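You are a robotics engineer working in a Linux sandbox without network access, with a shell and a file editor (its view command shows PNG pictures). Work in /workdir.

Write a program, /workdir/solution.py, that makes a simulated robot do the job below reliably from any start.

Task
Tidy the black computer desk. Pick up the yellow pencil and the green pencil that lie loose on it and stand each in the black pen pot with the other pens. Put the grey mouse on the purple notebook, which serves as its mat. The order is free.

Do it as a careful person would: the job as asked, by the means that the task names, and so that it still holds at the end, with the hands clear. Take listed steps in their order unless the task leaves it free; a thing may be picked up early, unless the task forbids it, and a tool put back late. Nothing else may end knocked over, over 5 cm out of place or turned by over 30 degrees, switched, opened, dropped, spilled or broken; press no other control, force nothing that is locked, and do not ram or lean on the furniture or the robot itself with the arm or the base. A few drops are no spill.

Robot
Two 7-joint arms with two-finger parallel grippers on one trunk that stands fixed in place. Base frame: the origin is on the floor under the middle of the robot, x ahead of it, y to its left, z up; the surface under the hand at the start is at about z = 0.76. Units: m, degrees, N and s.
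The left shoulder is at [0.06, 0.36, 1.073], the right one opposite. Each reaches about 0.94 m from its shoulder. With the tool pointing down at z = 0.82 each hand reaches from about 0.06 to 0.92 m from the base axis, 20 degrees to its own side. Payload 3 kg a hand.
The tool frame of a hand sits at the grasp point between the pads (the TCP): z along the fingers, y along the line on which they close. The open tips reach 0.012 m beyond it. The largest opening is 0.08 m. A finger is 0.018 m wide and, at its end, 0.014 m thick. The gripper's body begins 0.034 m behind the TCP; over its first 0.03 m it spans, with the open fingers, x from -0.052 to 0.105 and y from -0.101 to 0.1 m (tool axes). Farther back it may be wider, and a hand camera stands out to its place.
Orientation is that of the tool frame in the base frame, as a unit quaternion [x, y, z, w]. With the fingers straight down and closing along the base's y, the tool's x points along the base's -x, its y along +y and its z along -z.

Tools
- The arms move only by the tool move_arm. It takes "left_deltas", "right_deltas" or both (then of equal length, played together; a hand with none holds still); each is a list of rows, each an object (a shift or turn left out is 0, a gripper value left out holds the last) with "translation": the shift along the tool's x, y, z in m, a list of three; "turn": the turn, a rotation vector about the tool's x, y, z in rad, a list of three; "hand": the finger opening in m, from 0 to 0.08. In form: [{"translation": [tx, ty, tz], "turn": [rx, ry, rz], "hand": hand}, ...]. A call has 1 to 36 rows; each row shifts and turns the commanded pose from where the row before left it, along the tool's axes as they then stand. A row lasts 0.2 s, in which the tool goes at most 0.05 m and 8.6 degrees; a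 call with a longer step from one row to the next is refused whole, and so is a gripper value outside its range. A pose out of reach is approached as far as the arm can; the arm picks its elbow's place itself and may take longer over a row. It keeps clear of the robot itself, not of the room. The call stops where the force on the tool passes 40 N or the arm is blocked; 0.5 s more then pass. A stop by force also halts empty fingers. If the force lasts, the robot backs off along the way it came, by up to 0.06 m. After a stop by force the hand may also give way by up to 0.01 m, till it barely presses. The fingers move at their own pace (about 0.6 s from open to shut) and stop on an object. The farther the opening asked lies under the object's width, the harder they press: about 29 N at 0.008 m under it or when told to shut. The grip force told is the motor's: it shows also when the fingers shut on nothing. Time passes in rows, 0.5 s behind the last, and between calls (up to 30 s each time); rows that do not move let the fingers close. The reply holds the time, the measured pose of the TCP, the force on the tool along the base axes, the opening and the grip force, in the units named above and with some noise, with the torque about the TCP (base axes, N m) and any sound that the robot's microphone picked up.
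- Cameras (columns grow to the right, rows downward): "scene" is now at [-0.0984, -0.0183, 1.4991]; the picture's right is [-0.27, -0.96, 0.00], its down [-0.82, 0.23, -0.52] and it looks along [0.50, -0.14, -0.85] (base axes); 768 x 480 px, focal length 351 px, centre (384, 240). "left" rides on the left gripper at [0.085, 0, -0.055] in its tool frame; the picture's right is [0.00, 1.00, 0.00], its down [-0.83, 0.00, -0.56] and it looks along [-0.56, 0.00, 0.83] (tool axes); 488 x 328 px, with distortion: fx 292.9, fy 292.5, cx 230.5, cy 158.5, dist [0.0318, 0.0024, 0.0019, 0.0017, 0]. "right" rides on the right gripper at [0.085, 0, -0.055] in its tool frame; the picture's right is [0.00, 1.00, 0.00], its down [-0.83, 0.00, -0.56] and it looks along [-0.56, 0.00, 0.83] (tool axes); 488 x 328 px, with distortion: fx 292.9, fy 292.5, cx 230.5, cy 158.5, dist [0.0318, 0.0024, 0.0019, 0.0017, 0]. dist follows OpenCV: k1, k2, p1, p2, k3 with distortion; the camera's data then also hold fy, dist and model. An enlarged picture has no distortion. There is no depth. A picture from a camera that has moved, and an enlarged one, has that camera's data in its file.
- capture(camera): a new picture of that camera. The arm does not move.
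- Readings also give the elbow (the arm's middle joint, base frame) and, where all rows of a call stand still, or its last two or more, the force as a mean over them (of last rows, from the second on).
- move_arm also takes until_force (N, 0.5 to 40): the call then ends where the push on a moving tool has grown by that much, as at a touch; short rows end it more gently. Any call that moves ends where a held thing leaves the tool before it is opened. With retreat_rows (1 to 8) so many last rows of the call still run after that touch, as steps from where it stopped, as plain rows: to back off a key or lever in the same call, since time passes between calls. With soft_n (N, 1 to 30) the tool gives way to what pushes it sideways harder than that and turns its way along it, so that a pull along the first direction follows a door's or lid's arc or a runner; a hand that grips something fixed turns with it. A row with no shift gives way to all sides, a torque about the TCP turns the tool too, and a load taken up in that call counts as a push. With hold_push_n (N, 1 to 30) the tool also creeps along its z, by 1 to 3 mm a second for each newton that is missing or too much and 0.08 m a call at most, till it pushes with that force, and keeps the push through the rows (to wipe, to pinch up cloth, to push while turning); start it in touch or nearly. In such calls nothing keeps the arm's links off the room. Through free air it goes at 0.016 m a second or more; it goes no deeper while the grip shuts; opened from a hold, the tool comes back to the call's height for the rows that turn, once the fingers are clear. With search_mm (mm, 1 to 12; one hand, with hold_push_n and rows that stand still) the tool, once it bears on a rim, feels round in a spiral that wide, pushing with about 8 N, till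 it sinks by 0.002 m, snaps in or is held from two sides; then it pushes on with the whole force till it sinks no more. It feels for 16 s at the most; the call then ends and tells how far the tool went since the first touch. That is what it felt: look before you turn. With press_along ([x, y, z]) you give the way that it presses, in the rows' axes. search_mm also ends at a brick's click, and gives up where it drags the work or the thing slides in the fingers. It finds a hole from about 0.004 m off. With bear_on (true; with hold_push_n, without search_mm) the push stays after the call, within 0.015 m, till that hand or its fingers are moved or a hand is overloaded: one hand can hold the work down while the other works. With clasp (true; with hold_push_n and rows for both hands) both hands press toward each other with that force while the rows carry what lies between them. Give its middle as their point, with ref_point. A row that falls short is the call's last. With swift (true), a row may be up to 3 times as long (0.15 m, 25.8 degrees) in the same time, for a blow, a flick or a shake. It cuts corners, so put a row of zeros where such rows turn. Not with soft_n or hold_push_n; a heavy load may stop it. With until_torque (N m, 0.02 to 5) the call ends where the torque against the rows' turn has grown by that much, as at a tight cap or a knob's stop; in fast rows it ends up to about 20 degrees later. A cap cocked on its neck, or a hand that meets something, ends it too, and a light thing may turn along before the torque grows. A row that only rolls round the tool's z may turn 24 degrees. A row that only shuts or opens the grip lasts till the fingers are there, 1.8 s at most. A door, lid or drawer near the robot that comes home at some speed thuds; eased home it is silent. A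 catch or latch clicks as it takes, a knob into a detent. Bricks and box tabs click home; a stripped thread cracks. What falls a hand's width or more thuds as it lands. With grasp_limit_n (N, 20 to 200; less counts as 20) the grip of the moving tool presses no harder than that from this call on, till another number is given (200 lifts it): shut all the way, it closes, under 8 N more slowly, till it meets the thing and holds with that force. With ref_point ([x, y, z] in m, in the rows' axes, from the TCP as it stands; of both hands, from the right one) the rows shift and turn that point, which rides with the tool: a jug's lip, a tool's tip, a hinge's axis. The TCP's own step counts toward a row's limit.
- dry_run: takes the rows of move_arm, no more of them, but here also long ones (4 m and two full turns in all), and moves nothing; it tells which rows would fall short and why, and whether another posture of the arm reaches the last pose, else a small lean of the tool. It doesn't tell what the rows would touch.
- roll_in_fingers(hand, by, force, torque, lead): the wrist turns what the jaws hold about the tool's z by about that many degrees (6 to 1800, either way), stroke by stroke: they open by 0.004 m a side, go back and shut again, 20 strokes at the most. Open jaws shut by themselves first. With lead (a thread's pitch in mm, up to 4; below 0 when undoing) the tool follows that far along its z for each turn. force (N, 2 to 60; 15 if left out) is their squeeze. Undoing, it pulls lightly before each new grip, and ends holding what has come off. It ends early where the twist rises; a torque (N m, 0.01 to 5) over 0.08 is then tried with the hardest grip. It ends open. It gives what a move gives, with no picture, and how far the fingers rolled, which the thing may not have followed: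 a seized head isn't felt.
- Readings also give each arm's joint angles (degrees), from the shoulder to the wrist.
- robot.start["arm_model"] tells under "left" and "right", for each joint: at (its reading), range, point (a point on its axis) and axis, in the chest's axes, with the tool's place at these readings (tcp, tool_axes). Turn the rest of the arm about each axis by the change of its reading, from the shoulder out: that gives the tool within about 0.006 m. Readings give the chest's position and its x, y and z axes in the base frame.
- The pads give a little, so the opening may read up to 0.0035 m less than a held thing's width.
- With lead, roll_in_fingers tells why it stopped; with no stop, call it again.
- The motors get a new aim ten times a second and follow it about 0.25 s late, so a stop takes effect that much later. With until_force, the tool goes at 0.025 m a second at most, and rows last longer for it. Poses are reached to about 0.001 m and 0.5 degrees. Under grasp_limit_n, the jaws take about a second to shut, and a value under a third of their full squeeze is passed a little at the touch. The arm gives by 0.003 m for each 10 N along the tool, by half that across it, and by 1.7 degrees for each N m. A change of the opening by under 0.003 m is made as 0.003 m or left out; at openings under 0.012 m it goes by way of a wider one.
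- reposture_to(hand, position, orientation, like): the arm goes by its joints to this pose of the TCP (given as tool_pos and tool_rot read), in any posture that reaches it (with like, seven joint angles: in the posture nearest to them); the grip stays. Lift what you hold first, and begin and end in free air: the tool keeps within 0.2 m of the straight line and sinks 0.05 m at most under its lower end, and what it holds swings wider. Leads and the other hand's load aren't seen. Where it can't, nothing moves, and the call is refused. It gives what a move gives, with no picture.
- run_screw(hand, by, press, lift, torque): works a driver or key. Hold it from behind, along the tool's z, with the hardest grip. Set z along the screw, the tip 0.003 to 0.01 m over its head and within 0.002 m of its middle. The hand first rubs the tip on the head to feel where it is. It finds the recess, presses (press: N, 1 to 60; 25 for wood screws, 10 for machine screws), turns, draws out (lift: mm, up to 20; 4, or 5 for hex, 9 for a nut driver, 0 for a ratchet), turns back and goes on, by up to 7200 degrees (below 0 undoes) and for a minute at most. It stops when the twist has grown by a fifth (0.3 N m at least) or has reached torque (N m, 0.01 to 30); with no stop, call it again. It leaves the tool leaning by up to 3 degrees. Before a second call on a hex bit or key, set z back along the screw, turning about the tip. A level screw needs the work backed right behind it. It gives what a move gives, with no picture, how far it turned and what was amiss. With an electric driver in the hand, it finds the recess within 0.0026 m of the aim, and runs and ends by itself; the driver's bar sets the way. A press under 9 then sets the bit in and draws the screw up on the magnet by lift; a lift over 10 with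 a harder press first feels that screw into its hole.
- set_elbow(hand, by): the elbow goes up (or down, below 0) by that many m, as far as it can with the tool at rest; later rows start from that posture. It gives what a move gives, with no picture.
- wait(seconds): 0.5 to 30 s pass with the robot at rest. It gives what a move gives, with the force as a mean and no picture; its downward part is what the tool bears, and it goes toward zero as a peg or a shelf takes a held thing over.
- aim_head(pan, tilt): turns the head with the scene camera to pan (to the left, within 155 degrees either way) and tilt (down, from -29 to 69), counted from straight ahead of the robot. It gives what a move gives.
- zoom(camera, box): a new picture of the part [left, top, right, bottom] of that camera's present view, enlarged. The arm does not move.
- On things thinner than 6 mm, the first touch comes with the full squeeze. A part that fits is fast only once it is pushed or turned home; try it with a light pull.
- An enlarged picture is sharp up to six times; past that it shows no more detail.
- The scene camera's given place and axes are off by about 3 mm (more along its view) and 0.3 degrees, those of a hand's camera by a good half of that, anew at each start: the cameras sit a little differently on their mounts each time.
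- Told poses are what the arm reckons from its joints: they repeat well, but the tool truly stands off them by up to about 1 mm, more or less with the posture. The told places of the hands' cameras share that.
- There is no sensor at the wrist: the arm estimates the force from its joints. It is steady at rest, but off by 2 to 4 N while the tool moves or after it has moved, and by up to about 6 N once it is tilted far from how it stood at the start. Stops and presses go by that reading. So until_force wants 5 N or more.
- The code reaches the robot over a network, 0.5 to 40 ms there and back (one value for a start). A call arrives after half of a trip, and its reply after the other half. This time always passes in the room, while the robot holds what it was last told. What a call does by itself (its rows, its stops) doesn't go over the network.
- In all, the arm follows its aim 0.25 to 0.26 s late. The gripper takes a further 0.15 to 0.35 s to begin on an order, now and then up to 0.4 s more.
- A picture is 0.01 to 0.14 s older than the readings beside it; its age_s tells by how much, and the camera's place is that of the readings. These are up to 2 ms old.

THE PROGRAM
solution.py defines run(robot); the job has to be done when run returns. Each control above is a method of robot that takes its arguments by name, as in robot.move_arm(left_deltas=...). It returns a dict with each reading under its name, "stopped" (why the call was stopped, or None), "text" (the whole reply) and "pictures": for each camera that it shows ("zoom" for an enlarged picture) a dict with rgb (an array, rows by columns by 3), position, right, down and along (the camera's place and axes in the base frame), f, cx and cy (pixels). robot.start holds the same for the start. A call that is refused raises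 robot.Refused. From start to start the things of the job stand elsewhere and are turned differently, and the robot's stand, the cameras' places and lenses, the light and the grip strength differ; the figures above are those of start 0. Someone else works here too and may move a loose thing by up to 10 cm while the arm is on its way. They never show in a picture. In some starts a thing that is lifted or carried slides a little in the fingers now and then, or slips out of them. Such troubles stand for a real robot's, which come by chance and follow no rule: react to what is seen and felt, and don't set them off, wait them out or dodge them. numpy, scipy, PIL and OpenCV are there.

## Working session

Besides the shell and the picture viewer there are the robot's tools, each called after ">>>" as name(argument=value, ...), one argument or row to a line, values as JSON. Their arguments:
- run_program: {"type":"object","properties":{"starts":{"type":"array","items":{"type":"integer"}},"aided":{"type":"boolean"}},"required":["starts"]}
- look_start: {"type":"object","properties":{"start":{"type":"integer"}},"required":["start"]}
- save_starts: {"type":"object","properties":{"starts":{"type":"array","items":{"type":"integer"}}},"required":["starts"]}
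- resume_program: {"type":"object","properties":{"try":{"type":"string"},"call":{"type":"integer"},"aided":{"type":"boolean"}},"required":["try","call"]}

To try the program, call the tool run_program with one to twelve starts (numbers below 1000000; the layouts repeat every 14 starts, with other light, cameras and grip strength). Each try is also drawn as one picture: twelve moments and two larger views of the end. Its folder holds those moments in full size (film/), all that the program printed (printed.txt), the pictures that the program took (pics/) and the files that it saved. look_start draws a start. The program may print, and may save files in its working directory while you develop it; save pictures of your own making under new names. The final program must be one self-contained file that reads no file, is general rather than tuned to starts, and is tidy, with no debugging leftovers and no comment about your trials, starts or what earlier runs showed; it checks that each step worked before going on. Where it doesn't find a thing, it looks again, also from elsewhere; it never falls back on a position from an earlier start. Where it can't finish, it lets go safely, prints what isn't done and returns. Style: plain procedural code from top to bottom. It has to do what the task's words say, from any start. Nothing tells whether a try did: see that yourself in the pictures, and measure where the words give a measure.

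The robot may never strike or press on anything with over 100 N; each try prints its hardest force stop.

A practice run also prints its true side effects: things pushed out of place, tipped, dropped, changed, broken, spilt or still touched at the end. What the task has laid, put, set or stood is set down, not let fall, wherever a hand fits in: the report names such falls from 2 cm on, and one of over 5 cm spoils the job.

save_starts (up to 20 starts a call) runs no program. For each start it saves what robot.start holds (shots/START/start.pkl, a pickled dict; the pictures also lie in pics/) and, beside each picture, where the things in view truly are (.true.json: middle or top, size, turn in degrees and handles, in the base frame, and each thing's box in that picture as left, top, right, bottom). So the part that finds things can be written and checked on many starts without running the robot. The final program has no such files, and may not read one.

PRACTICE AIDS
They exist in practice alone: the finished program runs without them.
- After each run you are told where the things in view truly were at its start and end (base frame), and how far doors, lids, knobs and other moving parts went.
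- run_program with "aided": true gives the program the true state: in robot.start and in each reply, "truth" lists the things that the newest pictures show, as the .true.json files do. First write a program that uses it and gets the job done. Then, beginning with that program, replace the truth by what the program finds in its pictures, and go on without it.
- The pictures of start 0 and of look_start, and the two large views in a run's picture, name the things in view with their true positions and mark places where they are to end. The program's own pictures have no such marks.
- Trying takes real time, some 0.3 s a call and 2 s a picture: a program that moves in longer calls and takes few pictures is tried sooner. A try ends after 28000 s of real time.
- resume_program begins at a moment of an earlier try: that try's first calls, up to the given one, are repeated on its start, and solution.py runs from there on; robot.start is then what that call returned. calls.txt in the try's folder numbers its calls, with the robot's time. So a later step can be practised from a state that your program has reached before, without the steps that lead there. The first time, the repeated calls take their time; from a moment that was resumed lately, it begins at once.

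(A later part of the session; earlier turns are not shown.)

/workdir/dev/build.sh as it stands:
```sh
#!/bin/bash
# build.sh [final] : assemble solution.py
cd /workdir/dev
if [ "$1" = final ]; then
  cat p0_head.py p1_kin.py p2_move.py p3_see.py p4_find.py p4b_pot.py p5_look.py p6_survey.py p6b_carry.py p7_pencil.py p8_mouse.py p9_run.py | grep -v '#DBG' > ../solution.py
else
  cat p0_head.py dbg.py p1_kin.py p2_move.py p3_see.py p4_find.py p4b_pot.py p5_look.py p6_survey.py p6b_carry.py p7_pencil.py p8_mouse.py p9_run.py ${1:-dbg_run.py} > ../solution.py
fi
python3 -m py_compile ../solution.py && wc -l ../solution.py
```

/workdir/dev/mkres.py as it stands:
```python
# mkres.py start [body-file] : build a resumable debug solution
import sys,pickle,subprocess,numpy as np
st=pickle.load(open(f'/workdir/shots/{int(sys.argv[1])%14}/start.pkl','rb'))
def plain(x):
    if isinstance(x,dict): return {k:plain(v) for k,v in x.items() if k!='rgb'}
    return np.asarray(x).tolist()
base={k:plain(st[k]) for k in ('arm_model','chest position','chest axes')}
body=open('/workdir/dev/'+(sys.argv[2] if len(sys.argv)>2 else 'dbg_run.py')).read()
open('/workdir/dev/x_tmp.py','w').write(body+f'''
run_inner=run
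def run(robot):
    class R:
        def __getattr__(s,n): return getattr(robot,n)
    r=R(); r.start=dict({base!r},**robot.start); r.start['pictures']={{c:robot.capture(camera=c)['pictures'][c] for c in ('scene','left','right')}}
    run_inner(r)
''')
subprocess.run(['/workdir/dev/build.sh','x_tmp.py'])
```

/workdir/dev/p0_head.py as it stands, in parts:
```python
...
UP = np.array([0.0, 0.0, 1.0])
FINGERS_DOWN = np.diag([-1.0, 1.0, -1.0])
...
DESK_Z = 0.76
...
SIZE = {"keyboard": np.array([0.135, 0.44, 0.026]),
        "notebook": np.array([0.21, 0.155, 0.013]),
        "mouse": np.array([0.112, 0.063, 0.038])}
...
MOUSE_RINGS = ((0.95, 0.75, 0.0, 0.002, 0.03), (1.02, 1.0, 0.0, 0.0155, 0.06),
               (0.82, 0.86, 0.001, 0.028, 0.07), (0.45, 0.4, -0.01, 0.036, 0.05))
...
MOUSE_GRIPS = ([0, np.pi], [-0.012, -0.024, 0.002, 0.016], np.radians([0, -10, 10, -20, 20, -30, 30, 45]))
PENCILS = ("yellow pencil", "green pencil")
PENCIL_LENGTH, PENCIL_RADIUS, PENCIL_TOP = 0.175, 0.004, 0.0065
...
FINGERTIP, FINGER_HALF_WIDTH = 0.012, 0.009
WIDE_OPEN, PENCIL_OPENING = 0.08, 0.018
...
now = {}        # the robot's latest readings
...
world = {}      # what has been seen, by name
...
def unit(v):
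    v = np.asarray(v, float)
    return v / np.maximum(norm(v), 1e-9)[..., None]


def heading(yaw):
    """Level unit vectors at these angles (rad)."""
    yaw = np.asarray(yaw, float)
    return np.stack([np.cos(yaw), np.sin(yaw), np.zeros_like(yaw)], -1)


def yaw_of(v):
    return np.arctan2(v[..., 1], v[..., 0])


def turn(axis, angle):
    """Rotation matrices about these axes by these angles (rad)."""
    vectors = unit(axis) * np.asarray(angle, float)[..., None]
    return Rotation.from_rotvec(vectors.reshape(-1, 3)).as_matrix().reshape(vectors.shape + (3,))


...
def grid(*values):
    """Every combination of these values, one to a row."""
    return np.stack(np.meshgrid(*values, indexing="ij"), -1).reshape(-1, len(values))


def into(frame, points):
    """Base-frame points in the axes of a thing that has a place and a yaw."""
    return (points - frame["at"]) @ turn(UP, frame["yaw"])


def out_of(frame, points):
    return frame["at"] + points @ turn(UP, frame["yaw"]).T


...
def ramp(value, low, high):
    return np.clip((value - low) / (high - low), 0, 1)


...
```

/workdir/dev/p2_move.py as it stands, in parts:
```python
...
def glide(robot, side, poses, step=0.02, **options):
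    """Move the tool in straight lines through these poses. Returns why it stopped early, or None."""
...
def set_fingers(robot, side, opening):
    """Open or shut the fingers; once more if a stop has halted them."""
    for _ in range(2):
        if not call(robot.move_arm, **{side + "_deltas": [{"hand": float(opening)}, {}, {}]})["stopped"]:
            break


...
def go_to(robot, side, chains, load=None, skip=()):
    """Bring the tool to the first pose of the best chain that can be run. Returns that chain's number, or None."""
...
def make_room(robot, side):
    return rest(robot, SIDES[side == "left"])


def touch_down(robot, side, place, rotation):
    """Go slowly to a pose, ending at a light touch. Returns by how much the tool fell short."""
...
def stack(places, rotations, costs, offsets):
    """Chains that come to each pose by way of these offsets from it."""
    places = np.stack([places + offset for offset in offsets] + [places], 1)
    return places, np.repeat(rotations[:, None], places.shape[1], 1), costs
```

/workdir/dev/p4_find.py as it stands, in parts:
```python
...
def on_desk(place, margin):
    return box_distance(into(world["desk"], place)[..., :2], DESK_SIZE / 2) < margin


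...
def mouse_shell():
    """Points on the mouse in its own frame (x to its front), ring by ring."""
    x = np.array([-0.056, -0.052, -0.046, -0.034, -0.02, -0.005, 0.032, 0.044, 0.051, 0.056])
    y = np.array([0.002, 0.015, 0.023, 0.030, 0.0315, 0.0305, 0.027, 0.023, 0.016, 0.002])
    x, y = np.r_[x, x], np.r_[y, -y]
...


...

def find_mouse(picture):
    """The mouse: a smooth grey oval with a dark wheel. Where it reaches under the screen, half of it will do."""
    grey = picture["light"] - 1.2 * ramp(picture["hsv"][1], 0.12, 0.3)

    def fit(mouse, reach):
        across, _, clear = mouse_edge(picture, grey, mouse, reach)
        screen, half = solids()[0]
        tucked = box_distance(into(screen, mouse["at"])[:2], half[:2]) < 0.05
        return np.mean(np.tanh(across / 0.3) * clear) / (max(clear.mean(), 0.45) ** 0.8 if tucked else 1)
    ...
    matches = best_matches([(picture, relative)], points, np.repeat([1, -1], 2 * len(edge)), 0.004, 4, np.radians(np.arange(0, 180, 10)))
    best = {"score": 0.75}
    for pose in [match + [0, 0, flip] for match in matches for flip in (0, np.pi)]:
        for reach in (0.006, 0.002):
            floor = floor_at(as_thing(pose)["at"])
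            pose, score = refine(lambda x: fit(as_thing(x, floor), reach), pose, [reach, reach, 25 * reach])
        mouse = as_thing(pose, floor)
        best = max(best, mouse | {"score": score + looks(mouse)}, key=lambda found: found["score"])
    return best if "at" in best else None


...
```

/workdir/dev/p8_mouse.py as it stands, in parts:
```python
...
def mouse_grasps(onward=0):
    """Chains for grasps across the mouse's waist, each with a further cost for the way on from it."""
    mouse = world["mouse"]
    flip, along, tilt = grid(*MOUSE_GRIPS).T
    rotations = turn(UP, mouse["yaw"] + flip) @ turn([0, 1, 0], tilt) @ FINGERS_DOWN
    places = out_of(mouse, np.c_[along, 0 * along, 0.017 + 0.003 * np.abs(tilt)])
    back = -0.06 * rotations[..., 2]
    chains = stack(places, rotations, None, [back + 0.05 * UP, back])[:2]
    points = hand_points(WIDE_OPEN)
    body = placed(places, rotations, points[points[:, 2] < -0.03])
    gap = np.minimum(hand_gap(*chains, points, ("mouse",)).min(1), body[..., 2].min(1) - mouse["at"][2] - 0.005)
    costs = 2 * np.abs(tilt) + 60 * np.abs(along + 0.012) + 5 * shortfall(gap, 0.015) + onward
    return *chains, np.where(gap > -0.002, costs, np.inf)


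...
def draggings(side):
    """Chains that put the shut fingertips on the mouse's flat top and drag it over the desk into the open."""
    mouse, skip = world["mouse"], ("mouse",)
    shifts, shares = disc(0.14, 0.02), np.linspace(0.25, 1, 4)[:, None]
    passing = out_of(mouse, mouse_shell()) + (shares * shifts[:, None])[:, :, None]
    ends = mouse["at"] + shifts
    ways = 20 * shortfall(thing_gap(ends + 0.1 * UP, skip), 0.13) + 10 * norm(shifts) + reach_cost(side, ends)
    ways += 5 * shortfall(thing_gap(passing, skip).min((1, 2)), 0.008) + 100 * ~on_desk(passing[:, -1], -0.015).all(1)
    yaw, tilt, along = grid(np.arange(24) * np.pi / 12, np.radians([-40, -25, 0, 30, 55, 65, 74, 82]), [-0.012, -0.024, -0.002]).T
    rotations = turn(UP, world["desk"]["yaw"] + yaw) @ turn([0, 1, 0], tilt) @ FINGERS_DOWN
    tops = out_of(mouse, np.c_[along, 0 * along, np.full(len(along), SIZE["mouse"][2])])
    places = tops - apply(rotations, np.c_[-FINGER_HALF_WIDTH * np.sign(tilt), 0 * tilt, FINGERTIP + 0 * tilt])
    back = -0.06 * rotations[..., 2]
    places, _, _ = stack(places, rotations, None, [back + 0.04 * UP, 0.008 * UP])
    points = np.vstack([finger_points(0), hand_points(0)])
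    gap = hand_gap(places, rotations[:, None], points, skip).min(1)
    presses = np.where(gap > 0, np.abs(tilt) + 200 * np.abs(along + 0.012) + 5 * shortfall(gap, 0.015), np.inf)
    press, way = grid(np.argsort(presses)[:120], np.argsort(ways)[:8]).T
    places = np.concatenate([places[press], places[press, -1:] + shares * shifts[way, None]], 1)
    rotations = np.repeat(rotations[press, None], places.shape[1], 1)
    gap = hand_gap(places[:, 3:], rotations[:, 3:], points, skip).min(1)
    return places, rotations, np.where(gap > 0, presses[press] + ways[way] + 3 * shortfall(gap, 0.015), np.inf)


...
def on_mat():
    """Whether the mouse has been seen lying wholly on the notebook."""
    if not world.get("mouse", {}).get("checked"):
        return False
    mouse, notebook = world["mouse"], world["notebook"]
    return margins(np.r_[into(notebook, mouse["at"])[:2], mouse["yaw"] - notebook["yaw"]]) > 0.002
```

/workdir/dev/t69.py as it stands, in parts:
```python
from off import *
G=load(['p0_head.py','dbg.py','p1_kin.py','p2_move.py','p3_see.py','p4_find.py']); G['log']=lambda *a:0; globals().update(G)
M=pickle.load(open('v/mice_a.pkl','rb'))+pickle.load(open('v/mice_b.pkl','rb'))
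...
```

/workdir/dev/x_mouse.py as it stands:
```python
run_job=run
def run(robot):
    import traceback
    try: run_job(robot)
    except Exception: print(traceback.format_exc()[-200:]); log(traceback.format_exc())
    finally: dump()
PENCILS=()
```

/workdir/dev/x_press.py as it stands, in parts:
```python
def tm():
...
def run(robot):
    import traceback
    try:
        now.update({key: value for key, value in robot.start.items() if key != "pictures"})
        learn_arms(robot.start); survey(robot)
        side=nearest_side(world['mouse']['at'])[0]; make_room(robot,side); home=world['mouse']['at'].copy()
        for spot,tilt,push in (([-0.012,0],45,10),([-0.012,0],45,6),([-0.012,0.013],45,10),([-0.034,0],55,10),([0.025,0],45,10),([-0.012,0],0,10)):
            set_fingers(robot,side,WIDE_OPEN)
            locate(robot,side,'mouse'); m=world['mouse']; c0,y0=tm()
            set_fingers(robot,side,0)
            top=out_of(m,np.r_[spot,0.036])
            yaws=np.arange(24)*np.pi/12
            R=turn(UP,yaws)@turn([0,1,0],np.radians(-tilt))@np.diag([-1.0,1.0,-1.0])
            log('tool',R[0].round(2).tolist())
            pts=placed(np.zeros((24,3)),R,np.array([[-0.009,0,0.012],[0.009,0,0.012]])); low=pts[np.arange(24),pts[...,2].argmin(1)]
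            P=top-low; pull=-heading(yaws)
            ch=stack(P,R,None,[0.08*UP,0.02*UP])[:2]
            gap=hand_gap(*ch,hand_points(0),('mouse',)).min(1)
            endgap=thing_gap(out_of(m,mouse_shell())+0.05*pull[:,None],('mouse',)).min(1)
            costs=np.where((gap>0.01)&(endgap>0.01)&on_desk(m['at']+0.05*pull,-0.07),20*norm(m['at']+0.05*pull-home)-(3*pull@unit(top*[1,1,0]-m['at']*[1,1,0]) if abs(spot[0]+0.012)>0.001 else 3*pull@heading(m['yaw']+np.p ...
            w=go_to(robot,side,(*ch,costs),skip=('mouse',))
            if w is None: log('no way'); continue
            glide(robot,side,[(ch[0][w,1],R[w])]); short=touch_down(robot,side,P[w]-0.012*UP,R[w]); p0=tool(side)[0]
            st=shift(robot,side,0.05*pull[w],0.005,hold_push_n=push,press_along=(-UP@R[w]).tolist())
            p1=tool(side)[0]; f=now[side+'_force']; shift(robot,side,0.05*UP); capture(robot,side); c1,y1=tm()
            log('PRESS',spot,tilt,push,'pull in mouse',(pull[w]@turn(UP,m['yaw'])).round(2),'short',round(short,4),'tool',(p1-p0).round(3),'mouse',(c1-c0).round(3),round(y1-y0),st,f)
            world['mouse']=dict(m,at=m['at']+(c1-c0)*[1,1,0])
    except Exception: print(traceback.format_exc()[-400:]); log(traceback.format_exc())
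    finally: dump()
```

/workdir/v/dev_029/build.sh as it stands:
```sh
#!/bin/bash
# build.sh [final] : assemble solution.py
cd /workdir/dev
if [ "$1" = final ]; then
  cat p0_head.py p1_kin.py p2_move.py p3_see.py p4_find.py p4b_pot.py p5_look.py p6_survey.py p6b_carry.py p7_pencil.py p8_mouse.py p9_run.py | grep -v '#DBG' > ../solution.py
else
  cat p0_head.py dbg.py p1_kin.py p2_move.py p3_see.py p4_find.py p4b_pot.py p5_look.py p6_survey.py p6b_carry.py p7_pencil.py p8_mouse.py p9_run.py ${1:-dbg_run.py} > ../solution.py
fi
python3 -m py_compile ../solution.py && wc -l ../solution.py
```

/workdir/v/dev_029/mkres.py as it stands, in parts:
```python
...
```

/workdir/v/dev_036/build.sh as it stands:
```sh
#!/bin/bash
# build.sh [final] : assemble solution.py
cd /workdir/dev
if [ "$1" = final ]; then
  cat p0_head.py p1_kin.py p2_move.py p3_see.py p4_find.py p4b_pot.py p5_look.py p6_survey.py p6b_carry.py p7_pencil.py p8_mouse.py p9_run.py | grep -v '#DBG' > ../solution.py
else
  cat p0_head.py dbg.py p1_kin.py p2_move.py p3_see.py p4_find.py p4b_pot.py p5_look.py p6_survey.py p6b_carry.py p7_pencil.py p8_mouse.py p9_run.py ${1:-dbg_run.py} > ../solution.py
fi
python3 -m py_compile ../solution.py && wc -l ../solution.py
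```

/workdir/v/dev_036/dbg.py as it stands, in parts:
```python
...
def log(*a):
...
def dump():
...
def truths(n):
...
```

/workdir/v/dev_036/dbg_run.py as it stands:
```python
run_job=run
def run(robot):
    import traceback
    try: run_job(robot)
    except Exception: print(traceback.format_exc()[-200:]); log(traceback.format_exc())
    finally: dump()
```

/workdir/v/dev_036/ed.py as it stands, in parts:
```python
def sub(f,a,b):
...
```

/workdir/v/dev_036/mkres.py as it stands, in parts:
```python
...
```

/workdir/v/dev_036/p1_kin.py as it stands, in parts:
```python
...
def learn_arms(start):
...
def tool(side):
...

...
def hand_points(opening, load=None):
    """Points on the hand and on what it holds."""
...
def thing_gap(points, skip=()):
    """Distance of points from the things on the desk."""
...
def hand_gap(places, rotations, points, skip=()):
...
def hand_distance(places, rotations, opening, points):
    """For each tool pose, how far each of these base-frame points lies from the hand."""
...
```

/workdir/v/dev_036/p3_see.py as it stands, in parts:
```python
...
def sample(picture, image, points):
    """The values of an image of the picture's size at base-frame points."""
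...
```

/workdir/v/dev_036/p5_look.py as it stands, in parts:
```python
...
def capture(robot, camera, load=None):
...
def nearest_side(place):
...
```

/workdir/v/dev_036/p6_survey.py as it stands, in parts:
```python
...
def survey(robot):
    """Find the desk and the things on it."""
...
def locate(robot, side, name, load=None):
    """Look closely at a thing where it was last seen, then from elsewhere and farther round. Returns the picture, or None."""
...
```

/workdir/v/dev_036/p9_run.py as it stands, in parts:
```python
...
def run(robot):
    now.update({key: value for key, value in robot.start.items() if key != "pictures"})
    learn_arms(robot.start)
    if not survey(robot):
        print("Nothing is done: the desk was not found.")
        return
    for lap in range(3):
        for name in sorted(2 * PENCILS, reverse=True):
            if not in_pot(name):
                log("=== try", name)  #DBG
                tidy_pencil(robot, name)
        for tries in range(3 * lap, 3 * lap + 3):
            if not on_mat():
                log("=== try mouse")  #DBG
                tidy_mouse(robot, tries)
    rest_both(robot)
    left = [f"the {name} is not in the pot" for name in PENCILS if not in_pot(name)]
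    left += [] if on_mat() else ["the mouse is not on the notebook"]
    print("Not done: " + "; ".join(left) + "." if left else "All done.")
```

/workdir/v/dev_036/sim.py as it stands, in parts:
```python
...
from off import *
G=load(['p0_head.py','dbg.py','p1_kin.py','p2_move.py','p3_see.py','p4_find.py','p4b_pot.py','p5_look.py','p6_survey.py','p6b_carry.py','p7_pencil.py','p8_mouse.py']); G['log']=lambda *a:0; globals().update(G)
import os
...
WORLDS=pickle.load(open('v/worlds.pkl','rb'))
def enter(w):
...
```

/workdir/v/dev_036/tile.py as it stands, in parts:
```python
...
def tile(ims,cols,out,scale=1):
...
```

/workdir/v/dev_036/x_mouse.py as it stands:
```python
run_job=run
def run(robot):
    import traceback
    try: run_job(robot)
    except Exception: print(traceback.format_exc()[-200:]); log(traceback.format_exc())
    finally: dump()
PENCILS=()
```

```bash
cd /workdir/dev; python3 - <<'E'
from ed import *
sub('p4_find.py','''def find_mouse(picture):''','''def lies_askew(picture, grey, mouse):
    """Whether the mouse rests on its right flank, as its round underside lets it: its wheel then shows off the middle."""
    shifts, middles = np.linspace(-0.007, 0.007, 57), []
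    shift, along, side, outward = np.meshgrid(shifts, np.linspace(0.021, 0.037, 9), [-1, 1], [-0.001, 0.001], indexing="ij")
    for half, height, sign in ((0.0045, 0.031, -1), (0.0275, 0.014, 1)):
        points = out_of(mouse, np.stack([along, shift + side * (half + outward), height + 0 * along], -1))
        if sample(picture, picture["clear"], points).mean() < 0.9:
            return False
        inner, outer = np.moveaxis(sample(picture, grey, points).mean(1), -1, 0)
        middles.append(shifts[np.argmax(np.prod(np.maximum(sign * (inner - outer), 0.01), 1))])
    log("wheel", round(1000 * (middles[0] - middles[1]), 1))  #DBG
    return middles[0] - middles[1] < -0.0015


def find_mouse(picture):''')
sub('p4_find.py','''    return best if "at" in best else None
''','''    return best | {"askew": lies_askew(picture, grey, best)} if "at" in best else None
''')
sub('p8_mouse.py','0.017 + 0.003 * np.abs(tilt)])','0.017 + 0.003 * (np.abs(tilt) + mouse.get("askew", 0))])')
sub('p8_mouse.py','''    mouse = world["mouse"]
    return {"name": "mouse", "side": side, "width": SIZE["mouse"][1], "up": rotation[2],
            "points": (out_of(mouse, mouse_shell()[::2]) - place) @ rotation,
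            "foot": (mouse["at"] - place) @ rotation, "axes": rotation.T @ turn(UP, mouse["yaw"])}''','''    mouse = world["mouse"]
    axes = rotation.T @ turn(UP, mouse["yaw"]) @ turn([1, 0, 0], RIGHTING_ROLL * mouse.get("askew", 0))
    return {"name": "mouse", "side": side, "width": SIZE["mouse"][1], "axes": axes, "up": axes[:, 2],
            "points": (out_of(mouse, mouse_shell()[::2]) - place) @ rotation, "foot": (mouse["at"] - place) @ rotation}''')
sub('p0_head.py','''PENCILS = (''','''RIGHTING_ROLL = np.radians(9)                 # rolled back this far, a mouse that lay askew settles flat
PENCILS = (''')
sub('p8_mouse.py','''    """Whether the mouse has been seen lying wholly on the notebook."""
    if not world.get("mouse", {}).get("checked"):''','''    """Whether the mouse has been seen lying flat and wholly on the notebook."""
    if not world.get("mouse", {}).get("checked") or world["mouse"].get("askew"):''')
sub('p9_run.py','"the mouse is not on the notebook"','"the mouse does not lie flat on the notebook"')
sub('p8_mouse.py','np.radians([-40, -25, 0, 30, 55, 65, 74, 82])','np.radians([-40, -25, 0, 30, 50, 60, 68, 75])')
E
cd ..; python3 dev/t66.py; cat > dev/t71.py <<'E'
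from t69 import *
for nm,sel in (('rolled',[x for x in M if x[2]['tilt']>9]),('flat',[x for x in M if x[2]['tilt']<3])):
    print(nm,len(sel),sum(lies_askew(p,p["light"] - 1.2 * ramp(p["hsv"][1], 0.12, 0.3),m) for d,i,t,m,p in sel))
E
python3 dev/t71.py
```

```text
2.3009495735168457 27 10/75>0 2/30>1 3/25>1 3/0>1 2/50>0 2/30>0 2/25>0 8/75>0 2/40>0 3/60>1 2/25>0 2/25>1 - 7/75>0 3/60>1 2/25>0 - 2/50>0 - 3/75>1 2/60>0 - - 7/75>0 - 7/75>0 - 10/75>1 6/75>0 - 8/75>0 8/75>0 - - 7/75>1 - - - - - - - 10/75>0 - 5/75>0 -
rolled 24 13
flat 177 0
```

```bash
cd /workdir; python3 dev/mkres.py 104 x_mouse.py; tail -2 runs/034_start108/calls.txt
```

```text
2019 ../solution.py
310 507.6 s reposture_to
311 508.6 s reposture_to
```

>>> resume_program(
  try="034_start104",
  call=225,
  aided=true,
)

```text
start 104: the program ran to its end; ended at 743 s after 238 calls; force stops 0; side effects: none; picture: runs/039_start104/film.png
truly, at the start (base frame, m): pencil middle [0.325, -0.132, 0.764], turned -90.0 degrees; pen pot middle [0.559, -0.228, 0.809], turned 76.0 degrees; pencil middle [0.509, 0.214, 0.764], turned -137.0 degrees; computer mouse middle [0.561, -0.432, 0.779], turned -150.0 degrees; notebook middle [0.756, 0.2, 0.766], turned -46.0 degrees; pen middle [0.586, -0.219, 0.835], turned -164.0 degrees; pen middle [0.532, -0.235, 0.835], turned 12.0 degrees; pen middle [0.567, -0.201, 0.835], turned -102.0 degrees; marker pen middle [0.553, -0.244, 0.831], turned -177.0 degrees
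truly, at the end (base frame, m): pencil middle [0.55, -0.215, 0.835], turned -55.0 degrees; pen pot middle [0.559, -0.228, 0.809], turned 76.0 degrees; pencil middle [0.534, -0.225, 0.85], turned 54.0 degrees; computer mouse middle [0.643, -0.433, 0.779], turned -128.0 degrees; notebook middle [0.756, 0.2, 0.766], turned -46.0 degrees
Not done: the mouse does not lie flat on the notebook.
```

```bash
cd /workdir; cut -c1-200 runs/039_start104/log.txt | grep -E "press|touch|drag|seen mouse|wheel|STOP" | head -70
```

```text
[328] seen mouse [ 0.656 -0.447  0.76 ] 0.83 err [ 7 -3] yaw -2 tilt 0
[334] drag out 6.800527680891576 right
[342] seen mouse [ 0.652 -0.444  0.76 ] 0.96 err [3 0] yaw -1 tilt 0
[349] press [-0.018 -0.007  0.05 ] [[0.25, 0.26, 0.93], [0.07, -0.97, 0.25], [0.97, 0.0, -0.26]] [-0.12 -0.02  0.  ]
[356] touch 6 stopped in row 14 (right hand): the force on the tool changed by as much as was asked; the commanded pose now lies on the row's li [0.2 0.4 5.3] [-0.2, -1.3, -3.2]
[362] dragged [  3.   1. -12.] [7.0, 2.2, 8.7]
[412] seen mouse [ 0.652 -0.447  0.76 ] 0.93 err [4 0] yaw -2 tilt 14
[414] seen mouse [ 0.651 -0.447  0.76 ] 0.96 err [3 0] yaw -1 tilt 14
[417] seen mouse [ 0.651 -0.448  0.76 ] 0.93 err [ 3 -1] yaw -1 tilt 14
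[424] drag out 5.259902486000783 right
[434] seen mouse [ 0.65  -0.447  0.76 ] 0.89 err [2 0] yaw -3 tilt 14
[444] press [-0.017 -0.008  0.05 ] [[0.25, 0.26, 0.93], [0.07, -0.97, 0.25], [0.97, 0.0, -0.26]] [-0.12 -0.02  0.  ]
[451] touch 6 stopped in row 15 (right hand): the force on the tool changed by as much as was asked; the commanded pose now lies on the row's li [0.9 0.5 5.3] [-1.3, 0.2, -3.2]
[456] dragged [  3.   0. -12.] [7.6, 0.5, 8.1]
[507] seen mouse [ 0.652 -0.44   0.76 ] 0.96 err [ 3 -1] yaw -3 tilt 0
[509] seen mouse [ 0.651 -0.439  0.76 ] 0.98 err [2 0] yaw -3 tilt 0
[512] seen mouse [ 0.652 -0.44   0.76 ] 0.98 err [ 3 -1] yaw -1 tilt 0
[520] drag out 5.709654148668403 right
[530] seen mouse [ 0.651 -0.44   0.76 ] 0.97 err [ 2 -1] yaw -3 tilt 0
[539] press [-0.017 -0.008  0.05 ] [[0.25, 0.26, 0.93], [0.07, -0.97, 0.25], [0.97, 0.0, -0.26]] [-0.12 -0.02  0.  ]
[546] touch 6 stopped in row 13 (right hand): the force on the tool changed by as much as was asked; the commanded pose now lies on the row's li [0.  0.1 5.2] [-0.4, -0.4, -3.0]
[552] dragged [  3.   1. -12.] [6.3, 2.3, 7.5]
[604] seen mouse [ 0.655 -0.44   0.76 ] 0.95 err [ 4 -1] yaw -2 tilt 0
[607] seen mouse [ 0.653 -0.44   0.76 ] 0.95 err [ 2 -1] yaw -2 tilt 0
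[610] seen mouse [ 0.652 -0.44   0.76 ] 0.97 err [ 1 -1] yaw -3 tilt 0
[617] drag out 6.245010769357163 right
[627] seen mouse [ 0.653 -0.44   0.76 ] 0.97 err [ 2 -1] yaw -2 tilt 0
[632] press [-0.027 -0.009  0.05 ] [[0.22, 0.5, 0.84], [0.13, -0.86, 0.48], [0.97, 0.0, -0.26]] [-0.12 -0.02  0.  ]
[639] touch 6 stopped in row 12 (right hand): the force on the tool changed by as much as was asked; the commanded pose now lies on the row's li [-0.4 -0.5  5.3] [0.9, -0.9, -2.8]
[645] dragged [  3.  -0. -12.] [9.2, 1.9, 7.4]
[693] seen mouse [ 0.648 -0.432  0.76 ] 0.97 err [4 0] yaw -3 tilt 0
[695] seen mouse [ 0.647 -0.433  0.76 ] 0.97 err [ 3 -1] yaw -3 tilt 0
[698] seen mouse [ 0.647 -0.433  0.76 ] 0.98 err [ 3 -1] yaw -3 tilt 0
[705] drag out 4.388408100937207 right
[714] seen mouse [ 0.647 -0.432  0.76 ] 0.98 err [3 0] yaw -3 tilt 0
[721] press [-0.017 -0.008  0.05 ] [[0.25, 0.26, 0.93], [0.07, -0.97, 0.25], [0.97, 0.0, -0.26]] [-0.12 -0.04  0.  ]
[728] touch 6 stopped in row 13 (right hand): the force on the tool changed by as much as was asked; the commanded pose now lies on the row's li [0.7 0.7 5.3] [-0.5, 0.2, -2.7]
[733] dragged [  3.   1. -12.] [6.5, 4.2, 9.0]
```

View /workdir/runs/039_start104/film.png

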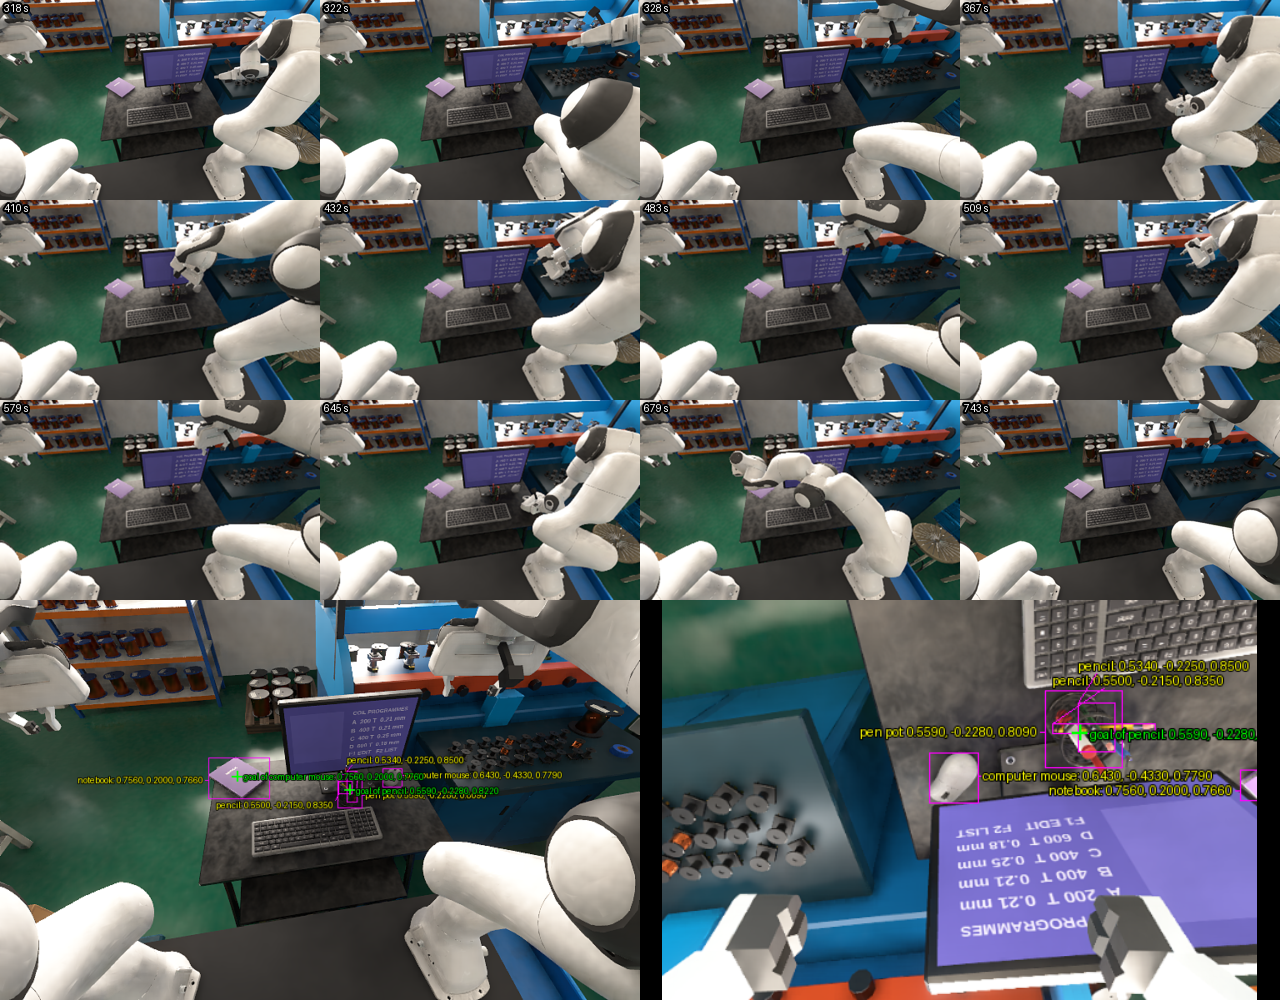

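```bash
cd /workdir; python3 - <<'E'
s=open('dev/x_press.py').read()
a=s.index("        for spot,tilt,push"); b=s.index("    except Exception")
s=s[:a]+'''        for spot,tilt,ang in (([-0.012,0],75,180),([-0.012,0],75,0),([-0.026,0],75,180),([0.002,0],60,0),([-0.026,0],60,180),([-0.012,0],60,90),([-0.012,0.008],60,270),([-0.012,0],75,90),([-0.012,0],60,270),([-0.012,0],60,45),([-0.012,0.006],75,225),([-0.034,0],55,180)):
            set_fingers(robot,side,WIDE_OPEN)
            locate(robot,side,'mouse'); m=world['mouse']; c0,y0=tm()
            set_fingers(robot,side,0)
            top=out_of(m,np.r_[spot,0.038])
            yaws=np.arange(24)*np.pi/12
            R=turn(UP,yaws)@turn([0,1,0],np.radians(tilt))@FINGERS_DOWN
            P=top-R@np.array([-0.009,0,0.012]); pull=heading(m['yaw']+np.radians(ang))
            ch=stack(P,R,None,[0.08*UP,0.01*UP])[:2]
            gap=np.minimum(hand_gap(*ch,hand_points(0),('mouse',)).min(1),hand_gap(P+0.04*pull,R,hand_points(0),('mouse',)))
            costs=np.where((gap>0.008)&on_desk(m['at']+0.04*pull,-0.04),3*R[:,:,2]@pull,np.inf)
            w=go_to(robot,side,(*ch,costs),skip=('mouse',))
            if w is None: log('no way',spot,tilt,ang); continue
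            glide(robot,side,[(ch[0][w,1],R[w])]); short=touch_down(robot,side,P[w]-0.006*UP,R[w]); p0=tool(side)[0]
            st=glide(robot,side,[(p0,R[w])]*4+[(p0+0.04*pull,R[w])],0.004,hold_push_n=10,press_along=(-UP@R[w]).tolist())
            p1=tool(side)[0]; f=now[side+'_force']; shift(robot,side,0.06*UP); capture(robot,side); capture(robot,'scene'); c1,y1=tm()
            log('PRESS',spot,tilt,ang,'hand from',round(np.degrees(yaw_of(-R[w,:,2]@turn(UP,m['yaw'])))),'short',round(short,4),'tool',(p1-p0).round(3),'mouse',(c1-c0).round(3),round(y1-y0),[t['tilt'] for t in truths(('computer mouse',))],st,f)
            if c1[2]: world['mouse']=dict(m,at=c1*[1,1,0]+DESK_Z*UP)
'''+s[b:]
open('dev/x_press.py','w').write(s)
E
dev/build.sh x_press.py; python3 - <<'E'
import sys; sys.path.insert(0,'dev')
from sim import *
for s,w in WORLDS:
    enter(w); print(s%14,into(world['desk'],world['mouse']['at']).round(2),round(np.degrees(world['mouse']['yaw']-world['desk']['yaw']))%360,thing_gap(world['mouse']['at']+0.01*UP,('mouse',)).round(2))
E
```

```text
2033 ../solution.py
0 [-0.18 -0.38  0.  ] 348 0.2
1 [-0.02 -0.29  0.  ] 205 0.07
2 [-0.16 -0.32 -0.  ] 78 0.09
3 [-0.17 -0.34  0.  ] 287 0.17
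4 [-0.08 -0.34  0.  ] 334 0.09
5 [-0.18 -0.23  0.  ] 137 0.08
6 [-0.02 -0.31  0.  ] 299 0.09
7 [-0.   -0.36  0.  ] 270 0.09
8 [-0.17 -0.35  0.  ] 125 0.13
9 [-0.01 -0.33  0.  ] 223 0.1
10 [-0.01 -0.31  0.  ] 206 0.08
11 [ 0.01 -0.34  0.  ] 179 0.08
12 [-0.2  -0.37  0.  ] 261 0.26
```

>>> run_program(
  starts=[0,8],
  aided=true,
)

```text
start 0: the program ran to its end; ended at 200 s after 131 calls; force stops 0; side effects: none; picture: runs/040_start0/film.png
truly, at the start (base frame, m): pencil middle [0.339, 0.008, 0.764], turned 87.0 degrees; pen pot middle [0.559, -0.318, 0.809], turned 8.0 degrees; pencil middle [0.575, 0.171, 0.764], turned -78.0 degrees; computer mouse middle [0.406, -0.498, 0.779], turned -103.0 degrees; notebook middle [0.747, 0.091, 0.766], turned -97.0 degrees; pen middle [0.542, -0.296, 0.835], turned -48.0 degrees; pen middle [0.549, -0.327, 0.824], turned -22.0 degrees; marker pen middle [0.545, -0.313, 0.832], turned -114.0 degrees; pen middle [0.558, -0.298, 0.83], turned -41.0 degrees; keyboard middle [0.43, -0.056, 0.773], turned -90.0 degrees
truly, at the end (base frame, m): pencil middle [0.339, 0.008, 0.764], turned 87.0 degrees; pen pot middle [0.559, -0.318, 0.809], turned 8.0 degrees; pencil middle [0.575, 0.171, 0.764], turned -78.0 degrees; computer mouse middle [0.348, -0.482, 0.779], turned -104.0 degrees; notebook middle [0.747, 0.091, 0.766], turned -97.0 degrees; pen middle [0.549, -0.327, 0.824], turned -22.0 degrees; marker pen middle [0.545, -0.313, 0.832], turned -114.0 degrees; pen middle [0.542, -0.296, 0.835], turned -48.0 degrees; pen middle [0.558, -0.298, 0.83], turned -41.0 degrees; bobbin middle [0.729, -0.737, 0.821], turned -162.0 degrees

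start 8: the program ran to its end; ended at 217 s after 149 calls; force stops 0; side effects: none; picture: runs/040_start8/film.png
truly, at the start (base frame, m): pencil middle [0.32, -0.101, 0.764], turned -96.0 degrees; pen pot middle [0.56, -0.186, 0.809], turned 180.0 degrees; pencil middle [0.525, 0.209, 0.764], turned 77.0 degrees; computer mouse middle [0.409, -0.475, 0.779], turned 35.0 degrees; notebook middle [0.691, 0.176, 0.766], turned -164.0 degrees; pen middle [0.532, -0.185, 0.835], turned 1.0 degrees; pen middle [0.573, -0.211, 0.835], turned 116.0 degrees; pen middle [0.544, -0.162, 0.835], turned -61.0 degrees; marker pen middle [0.576, -0.188, 0.831], turned -74.0 degrees; keyboard middle [0.43, -0.126, 0.773], turned -90.0 degrees
truly, at the end (base frame, m): pencil middle [0.32, -0.101, 0.764], turned -96.0 degrees; pen pot middle [0.56, -0.186, 0.809], turned 180.0 degrees; pencil middle [0.525, 0.209, 0.764], turned 77.0 degrees; computer mouse middle [0.366, -0.407, 0.779], turned 38.0 degrees; notebook middle [0.691, 0.176, 0.766], turned -164.0 degrees; pen middle [0.573, -0.211, 0.835], turned 116.0 degrees; pen middle [0.532, -0.185, 0.835], turned 1.0 degrees; marker pen middle [0.576, -0.188, 0.831], turned -74.0 degrees; pen middle [0.544, -0.162, 0.835], turned -61.0 degrees; bobbin middle [0.601, -0.752, 0.821], turned 157.0 degrees; keyboard middle [0.43, -0.126, 0.773], turned -90.0 degrees; bobbin middle [0.594, -0.814, 0.821], turned -147.0 degrees; bobbin middle [0.661, -0.816, 0.821], turned -171.0 degrees
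```

```bash
cd /workdir; grep -hE "PRESS|no way|Error|STOP" runs/040_start*/log.txt | cut -c1-220
```

```text
[38] PRESS [-0.012, 0] 75 180 hand from -121 short 0.0055 tool [-0.037  0.008 -0.003] mouse [-0.016  0.008  0.   ] -1 [14] None [2.0, -1.9, 8.6]
[56] PRESS [-0.012, 0] 75 0 hand from -17 short 0.006 tool [ 0.039 -0.01  -0.007] mouse [0. 0. 0.] 0 [14] None [1.6, -2.4, 0.6]
[74] PRESS [-0.026, 0] 75 180 hand from -106 short 0.0055 tool [-0.038  0.009 -0.   ] mouse [-0.038  0.009  0.   ] 0 [14] None [2.0, -1.3, 6.3]
[92] PRESS [0.002, 0] 60 0 hand from -2 short 0.0052 tool [ 0.038 -0.009 -0.01 ] mouse [0.002 0.    0.   ] 0 [14] None [0.4, -1.9, -1.0]
[99] no way [-0.026, 0] 60 180
[117] PRESS [-0.012, 0] 60 90 hand from 89 short 0.0059 tool [ 0.008  0.038 -0.009] mouse [0.002 0.004 0.   ] 0 [0] None [0.4, -1.3, 0.8]
[126] no way [-0.012, 0.008] 60 270
[148] PRESS [-0.012, 0] 75 90 hand from 90 short 0.0057 tool [ 0.011  0.038 -0.01 ] mouse [0. 0. 0.] 0 [0] None [-0.2, -1.7, 2.2]
[159] no way [-0.012, 0] 60 270
[175] PRESS [-0.012, 0] 60 45 hand from 0 short 0.0058 tool [ 0.034  0.02  -0.   ] mouse [0.025 0.015 0.   ] 0 [0] None [-2.4, -2.4, 9.9]
[193] PRESS [-0.012, 0.006] 75 225 hand from -90 short 0.0046 tool [-0.033 -0.02  -0.   ] mouse [-0.033 -0.02   0.   ] 0 [0] None [1.3, -0.1, 7.7]
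[200] no way [-0.034, 0] 55 180
[20] no way [-0.012, 0] 75 180
[39] PRESS [-0.012, 0] 75 0 hand from 101 short 0.0059 tool [-0.023  0.033 -0.002] mouse [-0.02   0.019  0.   ] 0 [14] None [-1.9, -1.4, 7.0]
[58] PRESS [-0.026, 0] 75 180 hand from 175 short 0.005 tool [ 0.022 -0.03  -0.009] mouse [0. 0. 0.] 1 [14] None [-6.4, 9.0, 11.2]
[75] PRESS [0.002, 0] 60 0 hand from -96 short 0.006 tool [-0.023  0.032 -0.001] mouse [-0.019  0.035  0.   ] 1 [0] None [1.1, -2.1, 10.4]
[92] PRESS [-0.026, 0] 60 180 hand from -171 short 0.005 tool [ 0.023 -0.032 -0.015] mouse [ 0.001 -0.003  0.   ] -1 [0] None [-0.1, -0.6, 0.2]
[100] no way [-0.012, 0] 60 90
[117] PRESS [-0.012, 0.008] 60 270 hand from -110 short 0.0046 tool [0.033 0.023 0.001] mouse [0.023 0.016 0.   ] 0 [14] None [-0.7, -1.5, 7.8]
[138] PRESS [-0.012, 0] 75 90 hand from 129 short 0.0058 tool [-0.032 -0.023 -0.001] mouse [-0.021 -0.015  0.   ] -1 [0] None [0.9, -1.0, 7.0]
[155] PRESS [-0.012, 0] 60 270 hand from -155 short 0.0059 tool [ 0.032  0.022 -0.002] mouse [0.014 0.01  0.   ] 0 [14] None [-1.0, -1.0, 8.0]
[177] PRESS [-0.012, 0] 60 45 hand from 129 short 0.0059 tool [-0.039  0.006 -0.002] mouse [-0.02   0.007  0.   ] 1 [0] None [0.9, -2.3, 9.1]
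[197] PRESS [-0.012, 0.006] 75 225 hand from -155 short 0.0058 tool [ 0.039 -0.007 -0.006] mouse [0.005 0.002 0.   ] 0 [14] None [1.3, -0.8, -0.6]
[217] PRESS [-0.034, 0] 55 180 hand from -172 short 0.0037 tool [ 0.023 -0.032 -0.019] mouse [-0.006 -0.003  0.   ] 2 [14] None [0.9, -1.6, 0.2]
```

```bash
cd /workdir; cat > dev/x_pinch.py <<'E'
def tm():
    T=truths(('computer mouse',)); return (np.array(T[0]['centre']),T[0]['yaw']) if T else (np.zeros(3),0)
def missed_width(places, rotations):
    skin = ndimage.zoom(mouse_shell().reshape(len(MOUSE_RINGS), 2, -1, 3), (3, 1, 5, 1), order=1).reshape(-1, 3)
    x, y, z = np.moveaxis((out_of(world["mouse"], skin) - places[:, None]) @ rotations, -1, 0)
    met = y * ((np.abs(x) < FINGER_HALF_WIDTH) & (np.abs(z) < FINGERTIP))
    return np.maximum(y.max(1) - met.max(1), met.min(1) - y.min(1))
def run(robot):
    import traceback
    try:
        now.update({key: value for key, value in robot.start.items() if key != "pictures"})
        learn_arms(robot.start); survey(robot)
        side=nearest_side(world['mouse']['at'])[0]; make_room(robot,side); home=world['mouse']['at'].copy()
        set_fingers(robot,side,WIDE_OPEN); sg=1 if home[1]<-0.5 else -1
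        for yaw,along,lean in ((0,-0.03,0),(0,-0.036,0),(0,-0.042,0),(0,-0.048,0),(8,-0.03,0),(15,-0.024,0),(15,-0.032,0),(25,-0.016,0),(25,-0.024,0),(0,-0.03,15),(0,0.028,0),(0,0.036,0),(0,0.042,0),(15,0.016,0),(25,0.01,0),(0,0.02,15)):
            locate(robot,side,'mouse'); m=world['mouse']; c0,y0=tm(); yaw*=sg; lean*=sg
            f,t=grid([0,np.pi],np.radians([20,-20])).T
            R=turn(UP,m['yaw']+np.radians(yaw))@turn([1,0,0],np.radians(lean))@turn(UP,f)@turn([0,1,0],t)@FINGERS_DOWN
            P=np.tile(out_of(m,np.array([along,0,0.018+0.045*abs(np.radians(lean))])),(4,1)); ch=stack(P,R,None,[0.08*UP])[:2]
            gap=hand_gap(*ch,hand_points(0.08),('mouse',)).min(1); fit=hand_distance(P,R,WIDE_OPEN,out_of(m,mouse_shell())).min(1)
            w=go_to(robot,side,(*ch,np.where((gap>0.005)&(fit>0),5*(R[:,:,2]@heading(m['yaw'])*along>0),np.inf)),skip=('mouse',))
            if w is None: log('no way',yaw,along,lean,fit); continue
            st=glide(robot,side,[(P[w],R[w])],0.005,until_force=8); set_fingers(robot,side,0); w0=now[side+'_width']
            pull=0.02*unit((home-m['at'])+[0.001,0,0]); shift(robot,side,pull+0.003*UP,0.005); w1=now[side+'_width']
            set_fingers(robot,side,WIDE_OPEN); shift(robot,side,0.07*UP); capture(robot,'scene'); capture(robot,side); c1,y1=tm()
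            log('PINCH',yaw,along,lean,'missed',(1000*missed_width(P[w:w+1],R[w:w+1])).round(1),'w',w0,w1,'slid',(1000*(c1-c0-pull)@turn(UP,m['yaw'])).round(),round(y1-y0),[t['tilt'] for t in truths(('computer mouse',))],st and st[:30])
            if c1[2]: world['mouse']=dict(m,at=c1*[1,1,0]+DESK_Z*UP)
    except Exception: print(traceback.format_exc()[-400:]); log(traceback.format_exc())
    finally: dump()
E
dev/build.sh x_pinch.py
```

```text
2034 ../solution.py
```

>>> run_program(
  starts=[12,3],
  aided=true,
)

```text
start 12: the program ran to its end; ended at 253 s after 180 calls; force stops 1, the hardest at 40 N; side effects: none; picture: runs/041_start12/film.png
truly, at the start (base frame, m): pencil middle [0.373, -0.062, 0.764], turned -82.0 degrees; pen pot middle [0.663, -0.102, 0.809], turned 160.0 degrees; pencil middle [0.47, 0.237, 0.764], turned 180.0 degrees; computer mouse middle [0.43, -0.532, 0.779], turned 170.0 degrees; notebook middle [0.75, 0.162, 0.766], turned 95.0 degrees; pen middle [0.667, -0.13, 0.835], turned 96.0 degrees; pen middle [0.637, -0.091, 0.835], turned -18.0 degrees; marker pen middle [0.678, -0.11, 0.831], turned -94.0 degrees; pen middle [0.657, -0.074, 0.835], turned -80.0 degrees
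truly, at the end (base frame, m): pencil middle [0.373, -0.062, 0.764], turned -82.0 degrees; pen pot middle [0.663, -0.102, 0.809], turned 160.0 degrees; pencil middle [0.47, 0.237, 0.764], turned 180.0 degrees; computer mouse middle [0.464, -0.51, 0.779], turned -179.0 degrees; notebook middle [0.75, 0.162, 0.766], turned 95.0 degrees

start 3: the program ran to its end; ended at 243 s after 175 calls; force stops 0; side effects: none; picture: runs/041_start3/film.png
truly, at the start (base frame, m): pencil middle [0.372, 0.056, 0.764], turned 83.0 degrees; pen pot middle [0.61, -0.074, 0.809], turned 76.0 degrees; pencil middle [0.544, 0.39, 0.764], turned 5.0 degrees; computer mouse middle [0.458, -0.315, 0.779], turned -164.0 degrees; notebook middle [0.783, 0.289, 0.766], turned -124.0 degrees; pen middle [0.61, -0.083, 0.823], turned 150.0 degrees; marker pen middle [0.627, -0.079, 0.83], turned -155.0 degrees; pen middle [0.601, -0.076, 0.823], turned 61.0 degrees; pen middle [0.608, -0.063, 0.823], turned -16.0 degrees; keyboard middle [0.48, 0.073, 0.773], turned -90.0 degrees
truly, at the end (base frame, m): pencil middle [0.372, 0.056, 0.764], turned 83.0 degrees; pen pot middle [0.61, -0.074, 0.809], turned 76.0 degrees; pencil middle [0.544, 0.39, 0.764], turned 5.0 degrees; computer mouse middle [0.451, -0.289, 0.779], turned 174.0 degrees; notebook middle [0.783, 0.289, 0.766], turned -124.0 degrees; pen middle [0.601, -0.076, 0.823], turned 61.0 degrees; pen middle [0.61, -0.083, 0.823], turned 150.0 degrees; marker pen middle [0.627, -0.079, 0.83], turned -155.0 degrees; pen middle [0.608, -0.063, 0.823], turned -16.0 degrees; bobbin middle [0.644, -0.664, 0.821], turned -147.0 degrees; keyboard middle [0.48, 0.073, 0.773], turned -90.0 degrees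; bobbin middle [0.655, -0.732, 0.821], turned 142.0 degrees
```

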